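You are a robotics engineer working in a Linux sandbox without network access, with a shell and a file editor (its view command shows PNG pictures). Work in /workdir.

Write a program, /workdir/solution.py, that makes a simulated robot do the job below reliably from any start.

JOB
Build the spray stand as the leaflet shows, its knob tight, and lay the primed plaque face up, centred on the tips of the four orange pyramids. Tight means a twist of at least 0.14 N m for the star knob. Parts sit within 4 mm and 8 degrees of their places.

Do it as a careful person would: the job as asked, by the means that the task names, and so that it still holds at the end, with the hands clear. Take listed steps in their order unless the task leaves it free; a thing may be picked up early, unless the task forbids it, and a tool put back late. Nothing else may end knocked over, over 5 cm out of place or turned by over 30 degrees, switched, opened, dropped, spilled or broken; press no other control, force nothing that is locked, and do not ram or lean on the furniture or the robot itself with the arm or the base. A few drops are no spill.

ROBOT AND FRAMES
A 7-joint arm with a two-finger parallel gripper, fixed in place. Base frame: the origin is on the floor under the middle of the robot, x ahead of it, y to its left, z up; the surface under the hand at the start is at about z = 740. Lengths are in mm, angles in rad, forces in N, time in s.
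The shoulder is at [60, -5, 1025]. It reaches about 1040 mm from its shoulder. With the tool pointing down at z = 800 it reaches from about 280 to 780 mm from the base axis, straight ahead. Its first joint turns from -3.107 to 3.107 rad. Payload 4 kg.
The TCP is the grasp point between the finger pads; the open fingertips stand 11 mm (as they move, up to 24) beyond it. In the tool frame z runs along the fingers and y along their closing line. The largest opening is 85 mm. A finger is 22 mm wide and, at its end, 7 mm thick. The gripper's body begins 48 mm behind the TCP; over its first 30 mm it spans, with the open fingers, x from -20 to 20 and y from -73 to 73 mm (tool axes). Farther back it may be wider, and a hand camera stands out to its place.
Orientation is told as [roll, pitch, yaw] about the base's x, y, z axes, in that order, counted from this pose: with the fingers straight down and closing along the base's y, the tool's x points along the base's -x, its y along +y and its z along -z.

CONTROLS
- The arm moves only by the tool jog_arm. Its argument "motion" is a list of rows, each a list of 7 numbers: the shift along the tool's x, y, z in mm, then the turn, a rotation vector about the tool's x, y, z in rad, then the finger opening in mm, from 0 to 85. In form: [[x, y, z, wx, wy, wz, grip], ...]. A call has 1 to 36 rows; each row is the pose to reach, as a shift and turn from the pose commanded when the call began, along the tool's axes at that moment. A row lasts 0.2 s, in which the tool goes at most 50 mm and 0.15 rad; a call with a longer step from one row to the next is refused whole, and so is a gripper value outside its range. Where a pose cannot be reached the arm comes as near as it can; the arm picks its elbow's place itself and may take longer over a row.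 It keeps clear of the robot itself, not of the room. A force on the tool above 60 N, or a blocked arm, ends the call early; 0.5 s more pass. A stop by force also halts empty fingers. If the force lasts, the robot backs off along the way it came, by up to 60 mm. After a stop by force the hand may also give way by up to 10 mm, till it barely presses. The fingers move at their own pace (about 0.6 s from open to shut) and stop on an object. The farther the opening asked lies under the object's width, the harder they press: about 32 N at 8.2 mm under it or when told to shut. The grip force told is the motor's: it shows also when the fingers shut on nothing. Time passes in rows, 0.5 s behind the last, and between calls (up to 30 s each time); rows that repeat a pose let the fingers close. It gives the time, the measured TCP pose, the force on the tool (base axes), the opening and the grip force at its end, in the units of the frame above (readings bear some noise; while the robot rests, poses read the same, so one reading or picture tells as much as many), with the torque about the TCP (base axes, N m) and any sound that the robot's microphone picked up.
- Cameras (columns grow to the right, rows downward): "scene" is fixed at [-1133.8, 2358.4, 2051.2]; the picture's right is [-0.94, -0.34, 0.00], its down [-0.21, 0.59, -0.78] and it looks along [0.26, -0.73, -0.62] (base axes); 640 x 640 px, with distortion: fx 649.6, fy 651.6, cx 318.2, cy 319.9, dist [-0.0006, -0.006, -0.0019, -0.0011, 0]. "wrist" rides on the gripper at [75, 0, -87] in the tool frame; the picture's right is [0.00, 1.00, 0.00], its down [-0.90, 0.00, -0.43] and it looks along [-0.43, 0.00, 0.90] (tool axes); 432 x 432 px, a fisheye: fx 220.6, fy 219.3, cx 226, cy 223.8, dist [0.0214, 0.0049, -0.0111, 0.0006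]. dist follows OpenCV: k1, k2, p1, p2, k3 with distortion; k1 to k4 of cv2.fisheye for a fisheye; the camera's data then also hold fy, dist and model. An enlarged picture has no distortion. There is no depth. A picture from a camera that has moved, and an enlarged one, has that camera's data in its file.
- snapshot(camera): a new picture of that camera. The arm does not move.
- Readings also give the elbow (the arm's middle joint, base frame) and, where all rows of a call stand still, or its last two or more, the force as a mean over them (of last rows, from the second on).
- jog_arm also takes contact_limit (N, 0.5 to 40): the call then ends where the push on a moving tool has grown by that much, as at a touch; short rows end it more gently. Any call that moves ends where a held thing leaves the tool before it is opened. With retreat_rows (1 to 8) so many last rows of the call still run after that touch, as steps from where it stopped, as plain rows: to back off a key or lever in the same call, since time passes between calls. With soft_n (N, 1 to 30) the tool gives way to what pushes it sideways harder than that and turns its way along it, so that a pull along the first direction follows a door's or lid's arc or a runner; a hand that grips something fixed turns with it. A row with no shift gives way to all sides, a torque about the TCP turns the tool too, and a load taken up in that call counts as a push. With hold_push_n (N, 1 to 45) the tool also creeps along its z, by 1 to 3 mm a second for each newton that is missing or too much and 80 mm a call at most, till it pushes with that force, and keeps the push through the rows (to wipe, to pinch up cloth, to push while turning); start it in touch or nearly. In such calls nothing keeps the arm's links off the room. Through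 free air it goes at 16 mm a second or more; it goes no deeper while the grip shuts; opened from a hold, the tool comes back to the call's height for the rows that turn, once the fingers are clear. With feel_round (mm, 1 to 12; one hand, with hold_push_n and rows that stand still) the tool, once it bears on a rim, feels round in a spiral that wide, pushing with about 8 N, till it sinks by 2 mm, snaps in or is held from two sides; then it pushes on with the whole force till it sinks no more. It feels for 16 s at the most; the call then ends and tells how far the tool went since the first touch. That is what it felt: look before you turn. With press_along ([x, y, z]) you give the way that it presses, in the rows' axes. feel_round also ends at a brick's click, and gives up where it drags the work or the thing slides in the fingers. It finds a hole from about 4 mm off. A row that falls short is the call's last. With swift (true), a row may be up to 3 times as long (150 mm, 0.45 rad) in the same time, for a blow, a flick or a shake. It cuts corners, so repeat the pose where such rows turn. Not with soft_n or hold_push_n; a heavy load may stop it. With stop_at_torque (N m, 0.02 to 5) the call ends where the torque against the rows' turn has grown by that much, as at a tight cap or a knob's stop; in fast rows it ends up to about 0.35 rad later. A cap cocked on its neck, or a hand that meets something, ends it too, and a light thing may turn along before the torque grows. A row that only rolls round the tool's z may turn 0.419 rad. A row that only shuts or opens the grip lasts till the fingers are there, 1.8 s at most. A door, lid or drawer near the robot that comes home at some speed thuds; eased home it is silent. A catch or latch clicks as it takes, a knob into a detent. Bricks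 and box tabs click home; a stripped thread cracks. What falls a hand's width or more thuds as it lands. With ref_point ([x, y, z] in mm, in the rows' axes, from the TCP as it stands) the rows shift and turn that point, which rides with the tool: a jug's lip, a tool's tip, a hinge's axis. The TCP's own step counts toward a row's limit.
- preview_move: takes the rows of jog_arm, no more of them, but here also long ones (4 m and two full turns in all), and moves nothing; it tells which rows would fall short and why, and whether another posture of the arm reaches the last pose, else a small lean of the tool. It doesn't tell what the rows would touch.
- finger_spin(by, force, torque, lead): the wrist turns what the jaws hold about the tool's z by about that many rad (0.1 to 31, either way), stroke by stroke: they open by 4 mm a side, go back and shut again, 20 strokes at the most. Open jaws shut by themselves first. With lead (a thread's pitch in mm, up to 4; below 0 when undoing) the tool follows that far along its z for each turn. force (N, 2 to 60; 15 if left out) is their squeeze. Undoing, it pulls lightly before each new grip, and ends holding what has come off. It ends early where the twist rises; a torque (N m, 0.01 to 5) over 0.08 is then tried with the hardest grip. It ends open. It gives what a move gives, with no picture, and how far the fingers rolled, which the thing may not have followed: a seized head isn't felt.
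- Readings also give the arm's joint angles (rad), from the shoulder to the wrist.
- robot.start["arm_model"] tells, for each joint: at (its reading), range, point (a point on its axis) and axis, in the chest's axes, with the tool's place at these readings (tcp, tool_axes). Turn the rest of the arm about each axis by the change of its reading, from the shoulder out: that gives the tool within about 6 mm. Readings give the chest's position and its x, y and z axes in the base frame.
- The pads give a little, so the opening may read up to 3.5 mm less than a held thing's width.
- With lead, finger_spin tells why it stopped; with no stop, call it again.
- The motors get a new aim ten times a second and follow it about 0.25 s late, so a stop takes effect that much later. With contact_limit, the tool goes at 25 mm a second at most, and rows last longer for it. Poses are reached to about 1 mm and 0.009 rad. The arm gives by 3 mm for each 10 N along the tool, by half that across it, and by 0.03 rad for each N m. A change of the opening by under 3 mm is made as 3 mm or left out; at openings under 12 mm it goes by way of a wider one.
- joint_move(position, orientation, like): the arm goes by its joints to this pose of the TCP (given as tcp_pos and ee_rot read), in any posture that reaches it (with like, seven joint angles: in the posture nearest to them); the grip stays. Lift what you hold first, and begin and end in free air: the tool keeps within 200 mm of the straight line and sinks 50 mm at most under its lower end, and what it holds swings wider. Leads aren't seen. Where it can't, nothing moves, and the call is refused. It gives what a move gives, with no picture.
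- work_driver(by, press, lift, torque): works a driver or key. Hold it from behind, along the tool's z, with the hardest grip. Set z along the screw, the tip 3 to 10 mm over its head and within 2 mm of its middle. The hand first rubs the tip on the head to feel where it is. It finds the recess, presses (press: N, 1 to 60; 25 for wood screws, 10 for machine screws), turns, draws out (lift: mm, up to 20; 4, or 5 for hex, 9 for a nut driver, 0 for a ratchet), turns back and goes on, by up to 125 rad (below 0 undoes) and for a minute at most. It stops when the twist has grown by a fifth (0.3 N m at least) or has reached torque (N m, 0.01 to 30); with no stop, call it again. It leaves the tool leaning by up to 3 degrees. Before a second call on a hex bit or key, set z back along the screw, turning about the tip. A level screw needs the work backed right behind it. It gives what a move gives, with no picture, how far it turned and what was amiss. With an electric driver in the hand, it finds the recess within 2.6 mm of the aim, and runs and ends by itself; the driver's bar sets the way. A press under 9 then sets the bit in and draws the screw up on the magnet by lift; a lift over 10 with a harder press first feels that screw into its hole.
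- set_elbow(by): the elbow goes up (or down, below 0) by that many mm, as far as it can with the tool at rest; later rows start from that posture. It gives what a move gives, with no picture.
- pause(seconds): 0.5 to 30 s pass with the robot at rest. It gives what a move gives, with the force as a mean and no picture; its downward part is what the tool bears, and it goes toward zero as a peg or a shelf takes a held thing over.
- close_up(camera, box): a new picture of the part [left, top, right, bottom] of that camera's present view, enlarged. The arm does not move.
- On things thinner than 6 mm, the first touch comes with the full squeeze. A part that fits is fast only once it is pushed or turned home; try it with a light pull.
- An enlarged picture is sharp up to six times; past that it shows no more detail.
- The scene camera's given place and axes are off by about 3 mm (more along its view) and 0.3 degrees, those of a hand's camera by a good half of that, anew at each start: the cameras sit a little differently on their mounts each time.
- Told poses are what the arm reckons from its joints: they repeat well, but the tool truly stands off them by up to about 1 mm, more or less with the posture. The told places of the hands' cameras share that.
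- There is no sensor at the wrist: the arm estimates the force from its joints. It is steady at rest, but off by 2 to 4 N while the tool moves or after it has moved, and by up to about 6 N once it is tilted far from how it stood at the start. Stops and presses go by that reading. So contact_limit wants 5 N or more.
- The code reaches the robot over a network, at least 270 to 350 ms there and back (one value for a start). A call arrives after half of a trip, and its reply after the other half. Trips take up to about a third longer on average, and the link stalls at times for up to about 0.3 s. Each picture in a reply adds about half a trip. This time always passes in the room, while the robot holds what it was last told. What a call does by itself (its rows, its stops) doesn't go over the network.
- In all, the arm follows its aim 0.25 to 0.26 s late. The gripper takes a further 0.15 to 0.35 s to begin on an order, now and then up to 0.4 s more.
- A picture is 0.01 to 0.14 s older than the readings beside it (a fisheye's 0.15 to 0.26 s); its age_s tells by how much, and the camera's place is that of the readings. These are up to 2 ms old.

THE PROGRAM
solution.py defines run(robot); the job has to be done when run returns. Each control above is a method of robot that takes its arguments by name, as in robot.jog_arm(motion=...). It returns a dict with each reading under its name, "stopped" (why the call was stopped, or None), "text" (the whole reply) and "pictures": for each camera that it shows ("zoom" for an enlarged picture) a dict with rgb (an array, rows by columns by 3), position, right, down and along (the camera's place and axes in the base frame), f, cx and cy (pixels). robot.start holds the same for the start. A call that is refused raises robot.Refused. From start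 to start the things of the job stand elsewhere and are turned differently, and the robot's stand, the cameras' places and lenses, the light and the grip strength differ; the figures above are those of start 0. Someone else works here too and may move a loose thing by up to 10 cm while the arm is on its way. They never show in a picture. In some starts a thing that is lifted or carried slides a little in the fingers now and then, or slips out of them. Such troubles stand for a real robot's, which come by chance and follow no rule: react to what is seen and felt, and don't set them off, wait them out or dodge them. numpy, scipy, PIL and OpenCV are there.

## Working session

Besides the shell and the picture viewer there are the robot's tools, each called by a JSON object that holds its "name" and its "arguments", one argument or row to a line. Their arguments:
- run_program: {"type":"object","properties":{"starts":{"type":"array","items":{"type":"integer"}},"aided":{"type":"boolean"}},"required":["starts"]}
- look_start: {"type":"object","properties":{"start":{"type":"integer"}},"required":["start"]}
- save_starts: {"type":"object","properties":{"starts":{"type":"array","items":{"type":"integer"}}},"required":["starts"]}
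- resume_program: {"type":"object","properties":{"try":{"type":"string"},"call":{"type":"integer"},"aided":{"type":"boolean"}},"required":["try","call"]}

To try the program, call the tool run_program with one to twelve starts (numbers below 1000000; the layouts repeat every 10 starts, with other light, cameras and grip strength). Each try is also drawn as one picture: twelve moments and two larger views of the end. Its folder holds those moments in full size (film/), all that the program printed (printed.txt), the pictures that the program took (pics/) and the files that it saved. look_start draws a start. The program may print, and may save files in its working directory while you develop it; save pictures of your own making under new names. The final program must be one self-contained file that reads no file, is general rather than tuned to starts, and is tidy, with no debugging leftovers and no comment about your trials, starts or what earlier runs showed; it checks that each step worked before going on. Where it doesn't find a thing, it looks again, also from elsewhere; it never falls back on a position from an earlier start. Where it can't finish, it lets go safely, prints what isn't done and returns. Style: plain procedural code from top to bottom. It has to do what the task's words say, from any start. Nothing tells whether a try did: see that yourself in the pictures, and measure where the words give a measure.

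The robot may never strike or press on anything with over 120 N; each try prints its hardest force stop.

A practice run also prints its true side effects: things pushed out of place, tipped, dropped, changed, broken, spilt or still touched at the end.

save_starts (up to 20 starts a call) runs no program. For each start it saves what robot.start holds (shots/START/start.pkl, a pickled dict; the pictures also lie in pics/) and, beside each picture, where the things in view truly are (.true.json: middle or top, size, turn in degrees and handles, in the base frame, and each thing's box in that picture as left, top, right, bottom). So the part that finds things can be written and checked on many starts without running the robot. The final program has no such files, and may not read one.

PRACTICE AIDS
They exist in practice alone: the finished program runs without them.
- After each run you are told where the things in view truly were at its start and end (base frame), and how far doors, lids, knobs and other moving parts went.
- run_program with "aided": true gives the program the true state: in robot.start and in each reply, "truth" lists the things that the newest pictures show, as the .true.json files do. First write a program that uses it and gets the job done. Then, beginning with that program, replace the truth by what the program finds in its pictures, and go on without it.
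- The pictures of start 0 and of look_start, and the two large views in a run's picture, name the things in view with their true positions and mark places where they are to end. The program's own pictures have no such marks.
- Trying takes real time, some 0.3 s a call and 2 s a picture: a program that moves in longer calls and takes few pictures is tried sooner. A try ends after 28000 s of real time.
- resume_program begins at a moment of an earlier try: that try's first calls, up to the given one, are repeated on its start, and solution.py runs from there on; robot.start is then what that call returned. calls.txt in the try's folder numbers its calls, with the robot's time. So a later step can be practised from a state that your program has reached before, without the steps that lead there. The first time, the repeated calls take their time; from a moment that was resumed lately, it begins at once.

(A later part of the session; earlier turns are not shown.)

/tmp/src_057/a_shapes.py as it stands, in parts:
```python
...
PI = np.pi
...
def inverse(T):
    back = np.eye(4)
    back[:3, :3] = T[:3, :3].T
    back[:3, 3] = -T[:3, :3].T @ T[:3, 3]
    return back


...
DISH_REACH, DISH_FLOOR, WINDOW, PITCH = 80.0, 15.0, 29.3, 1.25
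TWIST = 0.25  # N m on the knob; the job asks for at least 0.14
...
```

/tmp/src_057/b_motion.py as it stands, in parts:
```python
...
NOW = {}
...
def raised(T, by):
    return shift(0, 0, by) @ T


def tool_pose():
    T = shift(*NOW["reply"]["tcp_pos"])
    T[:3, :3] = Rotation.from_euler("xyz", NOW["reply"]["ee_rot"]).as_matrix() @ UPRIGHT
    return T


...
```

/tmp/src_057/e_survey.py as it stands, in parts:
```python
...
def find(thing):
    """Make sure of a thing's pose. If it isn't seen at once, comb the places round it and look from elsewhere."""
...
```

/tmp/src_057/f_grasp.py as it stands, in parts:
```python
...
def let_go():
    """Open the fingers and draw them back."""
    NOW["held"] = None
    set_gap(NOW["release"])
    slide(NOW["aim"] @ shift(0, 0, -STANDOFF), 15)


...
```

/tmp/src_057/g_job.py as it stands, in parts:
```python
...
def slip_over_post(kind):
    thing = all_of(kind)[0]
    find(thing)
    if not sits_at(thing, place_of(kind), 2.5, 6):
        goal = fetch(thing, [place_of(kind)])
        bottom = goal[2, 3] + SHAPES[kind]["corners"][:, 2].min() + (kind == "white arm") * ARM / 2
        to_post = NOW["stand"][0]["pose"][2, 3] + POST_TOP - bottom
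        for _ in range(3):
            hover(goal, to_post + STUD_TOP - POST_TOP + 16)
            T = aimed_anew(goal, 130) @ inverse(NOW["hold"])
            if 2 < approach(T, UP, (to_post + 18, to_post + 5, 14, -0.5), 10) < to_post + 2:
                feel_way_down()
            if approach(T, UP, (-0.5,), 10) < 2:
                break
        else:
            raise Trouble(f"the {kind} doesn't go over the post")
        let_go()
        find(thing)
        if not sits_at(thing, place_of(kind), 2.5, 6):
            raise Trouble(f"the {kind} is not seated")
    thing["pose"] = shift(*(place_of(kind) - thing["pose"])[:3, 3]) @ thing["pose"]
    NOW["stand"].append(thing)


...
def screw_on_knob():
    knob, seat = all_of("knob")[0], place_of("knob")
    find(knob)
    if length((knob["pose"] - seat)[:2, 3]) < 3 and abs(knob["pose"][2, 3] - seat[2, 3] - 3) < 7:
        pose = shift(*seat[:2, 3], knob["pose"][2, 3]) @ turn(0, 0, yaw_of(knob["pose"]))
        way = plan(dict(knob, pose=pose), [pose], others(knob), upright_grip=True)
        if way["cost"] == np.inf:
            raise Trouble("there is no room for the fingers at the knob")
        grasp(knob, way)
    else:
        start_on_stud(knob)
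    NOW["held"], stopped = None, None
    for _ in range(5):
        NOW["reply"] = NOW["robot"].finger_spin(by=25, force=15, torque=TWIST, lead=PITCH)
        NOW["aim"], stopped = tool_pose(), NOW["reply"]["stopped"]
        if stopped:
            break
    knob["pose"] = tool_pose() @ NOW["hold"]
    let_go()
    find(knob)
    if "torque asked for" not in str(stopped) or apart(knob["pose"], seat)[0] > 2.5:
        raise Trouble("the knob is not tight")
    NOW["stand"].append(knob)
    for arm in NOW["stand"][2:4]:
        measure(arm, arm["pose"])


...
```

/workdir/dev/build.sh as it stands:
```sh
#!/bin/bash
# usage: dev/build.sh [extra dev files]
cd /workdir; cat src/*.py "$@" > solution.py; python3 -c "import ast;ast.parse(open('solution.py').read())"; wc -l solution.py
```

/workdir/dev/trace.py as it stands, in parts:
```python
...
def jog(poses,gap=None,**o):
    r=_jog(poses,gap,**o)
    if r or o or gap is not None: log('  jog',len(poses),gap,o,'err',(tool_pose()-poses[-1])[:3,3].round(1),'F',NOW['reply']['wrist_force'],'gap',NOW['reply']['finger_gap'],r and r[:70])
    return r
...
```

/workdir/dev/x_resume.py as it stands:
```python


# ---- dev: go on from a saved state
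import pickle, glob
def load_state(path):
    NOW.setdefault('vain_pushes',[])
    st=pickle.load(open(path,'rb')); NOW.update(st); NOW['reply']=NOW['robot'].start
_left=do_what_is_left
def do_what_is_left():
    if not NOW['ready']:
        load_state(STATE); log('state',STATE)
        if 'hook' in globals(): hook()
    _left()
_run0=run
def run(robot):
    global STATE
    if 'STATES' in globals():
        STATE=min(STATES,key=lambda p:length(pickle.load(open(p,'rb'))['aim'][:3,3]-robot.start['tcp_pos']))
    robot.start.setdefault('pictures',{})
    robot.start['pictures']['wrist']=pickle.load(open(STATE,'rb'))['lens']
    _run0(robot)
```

```bash
cd /workdir; cat src/e_survey.py
```

```text
# ---------------------------------------------------------------- spotting by colour

MAP_CELL = 4.0
MAP = np.moveaxis(np.mgrid[-250:251, -250:251], 0, -1) * MAP_CELL
BAR = np.vstack([circle(41, 24, DISH_REACH)[np.r_[14:24, 0:11]], circle(41, 24, -DISH_REACH)[2:23]])
# For each kind: its outline from above, the height of that over the table, and the turns to try.
OUTLINES = {"board": (rectangle(*BOARD[:2]), 15, range(0, 180, 2)), "foot": (rectangle(130, 130), 25, range(0, 90, 5)),
            "blue arm": (BAR, 35, range(0, 180, 5)), "white arm": (BAR, 35, range(0, 180, 5)),
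            "plaque": (rectangle(146, 178), 54, range(0, 180, 5)), "column": (circle(21), 45, [0]),
            "knob": (circle(17), 22, [0]), "pyramid": (circle(17), 38, [0])}
# How high over the table a kind's origin is when it stands on the board.
ORIGINS = {"board": 15, "foot": 15, "blue arm": 15, "white arm": 15, "plaque": 35,
           "column": 33, "knob": 8, "pyramid": 13}
GREY = {"foot", "plaque", "white arm", "knob"}


def ramp(value, low, high):
    return np.clip((value - low) / (high - low), 0, 1)


def colour_maps(view):
    """How well each pixel suits each kind, by its colour against the wood round it."""
    if not view.get("colours"):
        size = view["rgb"].shape[0]
        hand = np.zeros((size, size), np.uint8)
        for shape, T in view["hand"]:
            points = apply(T, shape["skin"])
            for u, v in project(view, points[length(points - view["pose"][:3, 3]) > 45]).astype(int):
                cv2.circle(hand, (u, v), 9, 1, -1)
        free = (hand == 0) & (length(np.moveaxis(np.mgrid[:size, :size], 0, -1) - size / 2) < 0.52 * size)
        image = blur(view["rgb"], 0.8)
        tone = np.log(image + 4) @ [[1 / 3, 1, 1], [1 / 3, 0, -2], [1 / 3, -1, 1]]
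        glare = ramp(image.min(-1), 228, 244)
        lit = free & (tone[..., 0] > 4.0) & (glare == 0)
        wood = lit & (np.abs(tone[..., 1] - np.percentile(tone[lit, 1], 75) + 0.02) < 0.19)
        near, far = (blur(np.dstack([tone, wood]) * wood[..., None], sigma) for sigma in (12, 45))
        ground = near + 0.05 * far + 1e-9
        light, warm, red = np.moveaxis(tone - ground[..., :3] / ground[..., 3:], -1, 0)
        grey = np.maximum(glare, ramp(-warm, 0.12, 0.24) * ramp(warm, -0.7, -0.55))
        view["colours"] = {
            "free": free, "wood": wood, "board": wood * np.clip(2 * warm - 3 * light, -0.5, 0.5),
            "shade": ramp(-light, 0.3, 0.6), "edges": ramp(blur(length(np.dstack(slopes(view))), 1.2), 3, 9),
            "foot": grey * ramp(-light, -0.35, -0.1), "plaque": grey * ramp(light, -0.45, -0.2),
            "white arm": grey * ramp(light, -0.35, -0.1), "blue arm": ramp(-warm, 0.5, 0.75),
            "knob": np.maximum(grey * ramp(-light, -0.2, 0.05), ramp(-light, 0.45, 0.8)),
            "pyramid": ramp(warm + 2 * red, 0.3, 0.7),
            "column": ramp(warm - 1.5 * red, 0.05, 0.2) * ramp(-red, -0.05, 0.02)}
    return view["colours"]


def colour_at(view, points, *names):
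    pixels = project(view, points).astype(np.float32)
    return [cv2.remap(colour_maps(view)[name].astype(np.float32), pixels, None, cv2.INTER_LINEAR) for name in names]


def from_above(views, kind, height):
    """One colour map of all views, laid out on the level at that height over the table."""
    total, weight = np.zeros((2, *MAP.shape[:2]), np.float32)
    for view in views:
        eye = view["pose"][:3, 3]
        value, free = colour_at(view, np.dstack([MAP, np.full(total.shape, NOW["table"] + height)]), kind, "free")
        trust = free / (1 + (length(MAP - eye[:2]) / (eye[2] - NOW["table"])) ** 2) ** 5
        total, weight = total + trust * value, weight + trust
    return total / (weight + 2e-4)


def on_bench(points):
    """Which points are over the part of the table where the things of the job can lie."""
    x, y, _ = np.moveaxis(apply(inverse(NOW["board"]), points), -1, 0)
    return (np.abs(x) < 650) & (y > -400) & (y < 190 + np.maximum(0, np.abs(x) - 260))


def spot(kind, views, count):
    """The likeliest poses of a kind, with their scores: its colour inside its outline, none round it."""
    outline, height, yaws = OUTLINES[kind]
    suits, size = from_above(views, kind, height), int(length(outline).max() / MAP_CELL) + 8
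    scores, band = [], cv2.getStructuringElement(cv2.MORPH_ELLIPSE, (9, 9))
    for yaw in yaws:
        corners = (outline @ turn(0, 0, yaw * DEG)[:2, :2].T / MAP_CELL + size)[:, ::-1]
        inside = cv2.fillPoly(np.zeros((2 * size + 1,) * 2, np.float32), [np.rint(corners).astype(np.int32)], 1)
        ring = cv2.dilate(inside, band) - inside
        inside -= cv2.erode(inside, band) * (size > 20)
        scores.append(cv2.filter2D(suits, -1, inside / inside.sum() - ring / ring.sum()))
    best, found = np.max(scores, 0) * (length(MAP - SHOULDER[:2]) < 900), []
    if kind != "board":
        best *= on_bench(np.dstack([MAP, best]))
        similar = [t for t in others() if t["known"] and (t["kind"] == kind or {kind, t["kind"]} <= GREY)]
        best *= (widened(height_map(similar), 6) <= widened(height_map([]), 6))[cells_of(MAP)]
    for _ in range(count):
        i, j = np.unravel_index(best.argmax(), best.shape)
        yaw = yaws[np.argmax([score[i, j] for score in scores])] * DEG
        found.append((best[i, j], shift(*MAP[i, j], NOW["table"] + ORIGINS[kind]) @ turn(0, 0, yaw)))
        best[length(MAP - MAP[i, j]) < 40] = 0
    return found


def spot_leaning(thing, views, count):
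    """The likeliest poses of a large part that may lean on something, by its colour and edges in all views.

    Poses are drawn at random and lowered onto the floor or the stand; the best of each sort are varied again and again.
    """
    shape, cell, size = SHAPES[thing["kind"]], 5.0, np.array([140, 140, 52])
    corner = np.array([*placed(thing, "middle")[:2] - cell * size[:2] / 2, NOW["table"]])
    grid = (corner + cell * np.moveaxis(np.indices(size), 0, -1)).reshape(size[0], -1, 3)
    known, suits = [t for t in others(thing) if t["known"]], 0
    pale = bodies_of([t for t in NOW["fixtures"] + known if t["kind"] in ("leaflet", "white arm", "plaque")])
    for view in views:
        view = dict(view, hand=view["hand"] + pale, colours=None)
        colour, shade, edges, free = colour_at(view, grid, thing["kind"], "shade", "edges", "free")
        suits += (np.array([np.maximum(colour, 0.3 * shade), edges]) - 0.3) * free / len(views)
    suits = np.pad((suits * on_bench(grid)).reshape(2, *size), ((0, 0), (0, 1), (0, 1), (0, 1)))
    levels = np.array([height_map([t for t in known if not aloft(t)]), height_map(known)])
    rng = np.random.default_rng(0)
    body = np.vstack([rng.permutation(p)[:120] for p in (shape["skin"], shape["edges"][:, :3])]) - shape["middle"]
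    places = grid.reshape(-1, 3)[rng.choice(np.argsort(-suits[0, :-1, :-1, :-1], None)[:9000], 20000)]
    turns, level = Rotation.from_quat(rng.normal(size=(len(places), 4))), rng.integers(2, size=len(places))
    for spread in np.geomspace(14, 1.5, 30):
        points = body @ turns.inv().as_matrix() + places[:, None]
        rise = (levels[(level[:, None], *cells_of(points))] - points[..., 2]).max(1)[:, None] * UP
        index = np.clip(np.rint((points + rise[:, None] - corner) / cell).astype(int), -1, size)
        scores = suits[(np.arange(len(body)) // 120, *np.moveaxis(index, -1, 0))].mean(1)
        ranked, places = np.argsort(-scores), places + rise
        sorts = np.rint(np.hstack([places / 50, 2 * turns.apply(UP), turns.apply(shape["axis"])]))[ranked]
        best = ranked[np.sort(np.unique(sorts, axis=0, return_index=True)[1])[:100]]
        parents, jolt = np.repeat(best, 60), spread * rng.normal(size=(len(best) * 60, 6))
        jolt[::60] = 0
        places, turns = places[parents] + jolt[:, :3], Rotation.from_rotvec(jolt[:, 3:] / 80) * turns[parents]
        level = level[parents]
    found = []
    for place, rotation in zip(places[::60], turns[::60]):
        T = shift(*place) @ turn(*rotation.as_rotvec()) @ shift(*-shape["middle"])
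        if all(length(apply(U, shape["middle"]) - place) > 30 or abs(U[:3, 2] @ T[:3, 2]) < 0.85 for U in found):
            found.append(T)
    return found[:count]


# ---------------------------------------------------------------- finding

def calibrate_camera():
    """Work out where the camera truly sits on the hand, from its picture of the open fingers."""
    for _ in range(3):
        view = dict(close_look(apply(tool_pose(), np.array([[0, -45, 0], [0, 45, 0]])), 12), hand=[])
        steps = np.arange(-9, 9.1, 1.5)
        poses = [view["tool"] @ shift(*s) for s in lattice(steps[1:-1], steps[2:-2], steps)]
        T, share, _ = best_fit(open_hand_outline(), poses, np.zeros((1, 3)), [view], [], 3,
                               loose=np.array([9, 9, 9, 1e-4, 1e-4, 1e-4]), reaches=(1.5, 1, 1, 0.7, 0.5))
        if share > 0.6:
            NOW["mount"][:3, 3] -= (inverse(view["tool"]) @ T)[:3, 3]
            return
        travel(from_polar(*to_polar(NOW["aim"]) + [0.15, 0, 0, 0, 0, 0.5]))
    print("The camera's place on the hand could not be checked.")


def look_down_on(point, variant=0):
    """A wide picture from high over a point; a variant looks from elsewhere."""
    side = (0, 1, -1)[variant % 3]
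    radius = np.clip(length((point - SHOULDER)[:2]) - 130 - 50 * abs(side), 380, 540)
    travel(from_polar(azimuth(point) + 0.15 * side, radius, NOW["table"] + 330 - 50 * abs(side), 0, -0.2, -0.8 * side))
    return wide_look()


def survey(variant=0, steps=(-300, 0, 330), middle=None):
    """Wide pictures from places along the board."""
    places = (NOW["board"][:3, 3] if middle is None else middle) + np.outer(steps, NOW["board"][:3, 0])
    nearest_first = 1 if length(places[0] - NOW["aim"][:3, 3]) < length(places[-1] - NOW["aim"][:3, 3]) else -1
    return [look_down_on(place, variant) for place in places[::nearest_first]]


def find_board():
    """Look round from the start pose till the board shows. Returns pictures that cover it."""
    ahead, views = azimuth(NOW["aim"][:3, 3]), []
    for sweep in (0, 0.55, -0.55, -1.1, 1.1):
        views.append(look_down_on(from_polar(ahead + sweep, 600, 0, 0, 0, 0)[:3, 3]))
        score, NOW["board"] = spot("board", views, 1)[0]
        if score > 0.2:
            views += survey()
            T = spot("board", views, 1)[0][1]
            T, share, _ = fit(SHAPES["board"], T, views, loose=NO_TILT, reaches=(10, 8, 5, 3, 2, 1.5))
            if share > 0.35:
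                NOW["board"] = T if T[:2, 1] @ T[:2, 3] > 0 else T @ turn(0, 0, PI)
                NOW["table"] = T[2, 3] - BOARD[2]
                NOW["fixtures"] = [{"kind": "board", "pose": NOW["board"]},
                                   {"kind": "leaflet", "pose": NOW["board"] @ shift(0, 190, -BOARD[2])}]
                NOW["bare"] = from_above(views, "wood", 0) > 0.5
                return views
    raise DeadEnd("the board was not found")


def measure(thing, guess, variant=0):
    """Look closely for a thing at a guessed pose; the foot counts with all that is on it. True if it is there."""
    kind, group = thing["kind"], NOW["stand"] if thing is NOW["stand"][0] else [thing]
    shape = joined_shape(group) if len(group) > 1 else SHAPES[kind]
    around = [t for t in others(*group) if t["known"]]
    guess = twin_like(SHAPES[kind], guess, thing["pose"])
    views = two_looks(apply(guess, shape["skin"][::7]), guess[:3, 2] if shape["large"] else UP, around, variant)
    T, share = locate(shape, guess, views, around) if views else (guess, 0)
    mistaken = any(alike(shape, T, t["pose"], 15, PI) for t in around if t["kind"] == kind)
    if mistaken or share < SURE - (0.07 if kind in ("column", "knob") else 0.15):
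        return False
    thing["dropped"] = False
    change = T @ inverse(thing["pose"])
    for member in group:
        member["pose"] = change @ member["pose"]
    thing["known"] = alike(shape, T, guess, 14, 4) or measure(thing, T, variant)
    return thing["known"]


def by_colour(thing, views, variant=0):
    guesses = [guess for score, guess in spot(thing["kind"], views, 3) if score > 0.15]
    return any(measure(thing, guess, variant) for guess in guesses)


def resting_poses(thing, T):
    """T, lowered onto what lies under it; over the stand also onto the floor below and to the thing's own place."""
    skin = apply(T, SHAPES[thing["kind"]]["skin"])
    large = [t for t in others(thing) if SHAPES[t["kind"]]["large"]]
    top, floor = (height_map(things)[cells_of(skin)] for things in (large, [t for t in large if not aloft(t)]))
    levels = np.percentile(top, 60), np.percentile(floor, 60), np.percentile(top, 85)
    poses = [raised(T, level - skin[:, 2].min()) for level in levels]
    if thing["kind"] in PLACES and length((place_of(thing["kind"]) - T)[:2, 3]) < 20:
        poses.insert(0, raised(T, place_of(thing["kind"])[2, 3] + 12 - T[2, 3]))
    return [U for k, U in enumerate(poses) if all(abs(U[2, 3] - V[2, 3]) > 15 for V in poses[:k])]


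def look_for(thing):
    """Look for a thing where it was and below that, then by its colour. True if it is found."""
    last, large = thing["pose"], SHAPES[thing["kind"]]["large"]
    guesses = [last] + [T for T in resting_poses(thing, last) if abs(T[2, 3] - last[2, 3]) > 15]
    if any(measure(thing, T) for T in guesses[:1 if large else None]):
        return True
    if large and thing["kind"] != "foot":
        views = [view for variant in range(3) for view in survey(variant, (-190, 0, 190), placed(thing, "middle"))]
        guesses = spot_leaning(thing, views, 4)
        thing["pose"] = guesses[0]
        if any(measure(thing, T, variant) for variant in (0, 1) for T in guesses[:4 - 2 * variant]):
            return True
        thing["pose"] = last
    return by_colour(thing, survey())


def find(thing):
    """Make sure of a thing's pose. If it isn't seen at once, comb the places round it and look from elsewhere."""
    last, large = thing["pose"], SHAPES[thing["kind"]]["large"]
    if thing["known"] or look_for(thing):
        return
    for x, y in sorted(lattice(*[np.arange(-126, 127, 42)] * 2), key=length)[:1 if large else 37]:
        if any(measure(thing, T, 1) for T in resting_poses(thing, shift(x, y, 0) @ last)):
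            return
    if not any(by_colour(thing, survey(variant), variant) for variant in (1, 2)):
        raise DeadEnd(f"the {thing['kind']} was not found")


def find_parts():
    NOW["things"] = []
    views = find_board()
    for kind in ("foot", "plaque", "blue arm", "white arm", "column", "knob", *["pyramid"] * 4):
        NOW["things"].append({"kind": kind, "pose": spot(kind, views, 1)[0][1], "known": True})
    NOW["stand"] = all_of("foot")
    for thing in sorted(NOW["things"], key=lambda t: azimuth(t["pose"][:3, 3])):
        if not measure(thing, thing["pose"]):
            thing["known"] = False
            by_colour(thing, views, 1)
    ground = height_map([])
    gaps = [headroom(ground, t["pose"], SHAPES[t["kind"]]["corners"]) for t in NOW["things"] if t["known"]]
    rise = np.median([gap for gap in gaps if abs(gap) < 4] or [0])
    NOW["table"] += rise
    for fixture in NOW["fixtures"]:
        fixture["pose"] = raised(fixture["pose"], rise)
    for thing in NOW["things"]:
        find(thing)
    foot, plaque = NOW["things"][:2]
    foot["pose"] = twin_like(SHAPES["foot"], foot["pose"], NOW["board"])
    NOW["fixtures"].append({"kind": "strips", "pose": plaque["pose"]})
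```

```bash
cd /workdir; python3 - <<'E'
p='src/g_job.py'; s=open(p).read()
old=s[s.index('    NOW["held"], stopped = None, None\n'):s.index('    let_go()\n    find(knob)\n    if "torque')]
new='''    NOW["held"], stopped = None, None
    height, seated = tool_pose()[2, 3], (seat @ inverse(NOW["hold"]))[2, 3]
    for _ in range(5):
        NOW["reply"] = NOW["robot"].finger_spin(by=25, force=15, torque=TWIST, lead=PITCH)
        NOW["aim"], stopped = tool_pose(), NOW["reply"]["stopped"]
        height = max(seated, height - NOW["reply"]["fingers rolled"] * PITCH / (2 * PI))
        at_knob = raised(NOW["aim"], height - NOW["aim"][2, 3])
        knob["pose"] = at_knob @ NOW["hold"]
        if stopped:
            break
        jog([at_knob] * 2, NOW["reply"]["finger_gap"])
'''
s=s.replace(old,new); open(p,'w').write(s)
E
sed -n '/^def screw_on_knob/,/^def set_pyramids/p' src/g_job.py
cat > /tmp/cfg.py <<'E'

STATES=['/workdir/runs/057_start1145/state_screw_on_knob_172.pkl','/workdir/runs/057_start1153/state_screw_on_knob_168.pkl']
def set_pyramids(): raise SystemExit
def set_pyramids(): pass
def lay_plaque(): pass
E
dev/build.sh dev/x_resume.py /tmp/cfg.py dev/trace.py
```

```text
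def screw_on_knob():
    knob, seat = all_of("knob")[0], place_of("knob")
    find(knob)
    if length((knob["pose"] - seat)[:2, 3]) < 3 and abs(knob["pose"][2, 3] - seat[2, 3] - 3) < 7:
        pose = shift(*seat[:2, 3], knob["pose"][2, 3]) @ turn(0, 0, yaw_of(knob["pose"]))
        way = plan(dict(knob, pose=pose), [pose], others(knob), upright_grip=True)
        if way["cost"] == np.inf:
            raise Trouble("there is no room for the fingers at the knob")
        grasp(knob, way)
    else:
        start_on_stud(knob)
    NOW["held"], stopped = None, None
    height, seated = tool_pose()[2, 3], (seat @ inverse(NOW["hold"]))[2, 3]
    for _ in range(5):
        NOW["reply"] = NOW["robot"].finger_spin(by=25, force=15, torque=TWIST, lead=PITCH)
        NOW["aim"], stopped = tool_pose(), NOW["reply"]["stopped"]
        height = max(seated, height - NOW["reply"]["fingers rolled"] * PITCH / (2 * PI))
        at_knob = raised(NOW["aim"], height - NOW["aim"][2, 3])
        knob["pose"] = at_knob @ NOW["hold"]
        if stopped:
            break
        jog([at_knob] * 2, NOW["reply"]["finger_gap"])
    let_go()
    find(knob)
    if "torque asked for" not in str(stopped) or apart(knob["pose"], seat)[0] > 2.5:
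        raise Trouble("the knob is not tight")
    NOW["stand"].append(knob)
    for arm in NOW["stand"][2:4]:
        measure(arm, arm["pose"])


def set_pyramids():
1904 solution.py
```

{"name": "resume_program", "arguments": {
  "try": "057_start1145",
  "call": 172
}}

```text
start 1145: the program ran to its end; ended at 634 s after 62 calls; force stops 0; side effects: none; picture: runs/058_start1145/film.png
truly, at the start (base frame, mm): square column middle [424.0, -335.0, 757.0], turned 110.0 degrees; blue cross arm middle [627.0, 255.0, 765.0], turned 0.0 degrees; white cross arm middle [627.0, 370.0, 771.0], turned 0.0 degrees; orange pyramid middle [552.0, 158.0, 778.0], turned 120.0 degrees; orange pyramid middle [504.0, 25.0, 778.0], turned -104.0 degrees; orange pyramid middle [752.0, -157.0, 778.0], turned 21.0 degrees; orange pyramid middle [762.0, -27.0, 778.0], turned -91.0 degrees; primed plaque middle [672.0, -310.0, 784.0], turned -90.0 degrees; star knob middle [522.0, -435.0, 753.0], turned -10.0 degrees
truly, at the end (base frame, mm): square column middle [627.0, 0.0, 790.0], turned -45.0 degrees; blue cross arm middle [627.0, 0.0, 825.0], turned -45.0 degrees; white cross arm middle [626.0, 0.0, 831.0], turned 45.0 degrees; orange pyramid middle [552.0, 158.0, 778.0], turned 120.0 degrees; orange pyramid middle [391.0, 415.0, 764.0], turned -75.0 degrees; orange pyramid middle [752.0, -157.0, 778.0], turned 21.0 degrees; orange pyramid middle [762.0, -27.0, 778.0], turned -91.0 degrees; primed plaque middle [672.0, -310.0, 784.0], turned -90.0 degrees; star knob middle [627.0, 0.0, 856.0], turned 33.0 degrees; stand foot middle [627.0, 0.0, 807.0], turned -90.0 degrees; spray kit board middle [627.0, 0.0, 757.0], turned -90.0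 degrees
truly, parts that move: brown carton right bottom flap turns from 90 (shut) to 0 (open) degrees: -0 at the start, -0 to -0 on the way, -0 at the end; brown carton back bottom flap turns from 90 (shut) to 0 (open) degrees: 0 at the start, 0 to 0 on the way, 0 at the end; brown carton front bottom flap turns from 90 (shut) to 0 (open) degrees: 0 at the start, 0 to 0 on the way, 0 at the end; brown carton left bottom flap turns from 90 (shut) to 0 (open) degrees: 0 at the start, 0 to 0 on the way, 0 at the end
Done: the stand is built, its knob is tight and the plaque lies on the pyramids.
```

```bash
cd /workdir; grep -n "spin\|PRINT\|locate_knob" runs/058_start1145/log.txt | cut -c1-220; grep -n "park\|plan pyramid\|PRINT\|SLIP" runs/057_start1145/log.txt | cut -c1-200
```

```text
17:  377 v003_locate_knob share 0.86 [386.6 -421.1 739.6 | yaw -15.4 tilt 0.0] d [ 0.2 -0.   0.3] rot [-0.3 -0.4 -0.1] n 2 1s
31:  407 call 38 spin {'by': 25, 'force': 15, 'torque': 0.25, 'lead': 1.25} [627.1, -0.4, 881.8] 53.6 None ['fingers rolled: 14.486']
33:  472 call 40 spin {'by': 25, 'force': 15, 'torque': 0.25, 'lead': 1.25} [626.9, -0.8, 879.9] 53.2 None ['fingers rolled: 12.392']
35:  533 call 42 spin {'by': 25, 'force': 15, 'torque': 0.25, 'lead': 1.25} [627.3, -0.6, 878.0] 52.4 the twist at the wrist rose to the torque asked for ['fingers rolled: 10.542']
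37:  609 v007_locate_knob share 0.80 [626.5 -1.0 846.3 | yaw -26.9 tilt 0.0] d [-0.4 -0.  -0.8] rot [ 0.8 -0.1  2.5] n 2 1s
42:  634 PRINT Done: the stand is built, its knob is tight and the plaque lies on the pyramids. [call 62]
47:  210 plan pyramid [758.4 -23.1 753.7 | yaw 29.5 tilt 0.0] cost 2.51 lean 0 w 31 46 46 goal [386.8 -421.7 738.8 | yaw -180.0 tilt 0.0] 0.6s
48:  210 plan pyramid [747.2 -163.1 753.7 | yaw 21.3 tilt 0.0] cost 0.40 lean 0 w 30 45 45 goal [386.8 -421.7 738.8 | yaw 45.0 tilt 0.0] 0.1s
49:  210 plan pyramid [556.6 154.1 754.0 | yaw -0.0 tilt 0.0] cost 0.43 lean 0 w 30 45 45 goal [386.6 418.3 738.8 | yaw -60.0 tilt 0.0] 0.1s
50:  210 ==== STEP park ['pyramid'] after call 96
51:  210 plan pyramid [501.6 30.2 754.2 | yaw 16.4 tilt 0.0] cost 0.27 lean 0 w 30 45 45 goal [386.6 418.3 738.8 | yaw 165.0 tilt 0.0] 0.1s
81:  292 plan pyramid [758.4 -23.1 753.7 | yaw 29.5 tilt 0.0] cost 2.51 lean 0 w 31 46 46 goal [386.8 -421.7 738.8 | yaw -180.0 tilt 0.0] 0.1s
82:  292 plan pyramid [747.2 -163.1 753.7 | yaw 21.3 tilt 0.0] cost 0.40 lean 0 w 30 45 45 goal [386.8 -421.7 738.8 | yaw 45.0 tilt 0.0] 0.1s
83:  292 plan pyramid [556.6 154.1 754.0 | yaw -0.0 tilt 0.0] cost 0.43 lean 0 w 30 45 45 goal [386.6 298.3 738.8 | yaw -60.0 tilt 0.0] 0.1s
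103:  337 ==== STEP park ['knob'] after call 172
135:  617 PRINT Setback: the knob is not tight. [call 218]
150:  673 plan pyramid [747.2 -163.1 753.7 | yaw 21.3 tilt 0.0] cost 0.91 lean 0 w 30 45 45 goal [683.1 -56.7 828.5 | yaw 30.0 tilt 0.0] 0.1s
164:  715 plan pyramid [758.4 -23.1 753.7 | yaw 29.5 tilt 0.0] cost 2.51 lean 0 w 31 46 46 goal [682.5 55.6 829.3 | yaw -90.0 tilt 0.0] 0.1s
178:  748 plan pyramid [387.2 418.8 739.9 | yaw 165.1 tilt 0.0] cost 0.70 lean 0 w 30 45 45 goal [569.9 56.4 828.5 | yaw -90.0 tilt 0.0] 0.1s
192:  788 plan pyramid [556.6 154.1 754.0 | yaw -0.0 tilt 0.0] cost 1.25 lean 0 w 31 46 46 goal [568.9 -57.1 829.3 | yaw 150.0 tilt 0.0] 0.1s
220:  872 PRINT Done: the stand is built, its knob is tight and the plaque lies on the pyramids. [call 355]
```

{"name": "resume_program", "arguments": {
  "try": "057_start1153",
  "call": 168
}}

```text
start 1153: the program ran to its end; ended at 627 s after 65 calls; force stops 0; side effects: none; picture: runs/059_start1153/film.png
truly, at the start (base frame, mm): square column middle [490.0, -262.0, 780.0], turned -36.0 degrees; blue cross arm middle [627.0, 205.0, 765.0], turned 0.0 degrees; white cross arm middle [627.0, 320.0, 771.0], turned 0.0 degrees; orange pyramid middle [552.0, 108.0, 778.0], turned 120.0 degrees; orange pyramid middle [497.0, 16.0, 778.0], turned -2.0 degrees; orange pyramid middle [659.0, -198.0, 778.0], turned -103.0 degrees; orange pyramid middle [697.0, 83.0, 778.0], turned -39.0 degrees; primed plaque middle [672.0, -360.0, 784.0], turned -90.0 degrees; star knob middle [452.0, -334.0, 752.0], turned 70.0 degrees; stand foot middle [627.0, -50.0, 807.0], turned -90.0 degrees; spray kit board middle [627.0, -50.0, 757.0], turned -90.0 degrees
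truly, at the end (base frame, mm): square column middle [626.0, -50.0, 790.0], turned -45.0 degrees; blue cross arm middle [626.0, -50.0, 825.0], turned -45.0 degrees; white cross arm middle [626.0, -50.0, 831.0], turned 45.0 degrees; orange pyramid middle [552.0, 108.0, 778.0], turned 120.0 degrees; orange pyramid middle [391.0, 435.0, 764.0], turned 45.0 degrees; orange pyramid middle [659.0, -198.0, 778.0], turned -103.0 degrees; orange pyramid middle [697.0, 83.0, 778.0], turned -39.0 degrees; primed plaque middle [672.0, -360.0, 784.0], turned -90.0 degrees; star knob middle [627.0, -50.0, 856.0], turned -68.0 degrees; stand foot middle [627.0, -50.0, 807.0], turned -90.0 degrees; spray kit board middle [627.0, -50.0, 757.0], turned -90.0 degrees
Done: the stand is built, its knob is tight and the plaque lies on the pyramids.
```

```bash
cd /workdir; grep -n "spin\|PRINT\|locate_knob" runs/059_start1153/log.txt | cut -c1-220; dev/build.sh; awk 'length>120' solution.py | wc -l; grep -n "pickle\|open(\|import os\|log(" solution.py | grep -v "np.log"; python3 -m pyflakes solution.py 2>&1 | head
```

```text
17:  363 v003_locate_knob share 0.84 [386.8 -431.4 741.8 | yaw 74.3 tilt 0.0] d [ 0.1  0.1 -0.3] rot [-0.2 -0.2 -0.6] n 2 1s
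33:  402 call 40 spin {'by': 25, 'force': 15, 'torque': 0.25, 'lead': 1.25} [627.8, -48.9, 883.3] 53.5 None ['fingers rolled: 16.93']
35:  469 call 42 spin {'by': 25, 'force': 15, 'torque': 0.25, 'lead': 1.25} [627.4, -48.5, 880.8] 53.3 None ['fingers rolled: 12.392']
37:  531 call 44 spin {'by': 25, 'force': 15, 'torque': 0.25, 'lead': 1.25} [627.2, -48.8, 879.4] 52.8 the twist at the wrist rose to the torque asked for ['fingers rolled: 8.308']
39:  595 v007_locate_knob share 0.77 [626.2 -49.2 849.3 | yaw -67.5 tilt 0.0] d [-0.9 -1.1 -0. ] rot [ 1.1  0.1 14.4] n 2 1s
44:  627 PRINT Done: the stand is built, its knob is tight and the plaque lies on the pyramids. [call 65]
1790 solution.py
0
python3.13: No module named pyflakes
```

```bash
cd /workdir; dev/build.sh dev/trace.py; df -h /workdir | tail -1
```

```text
1878 solution.py
/dev/vda        252G   12G   70G  14% /
```

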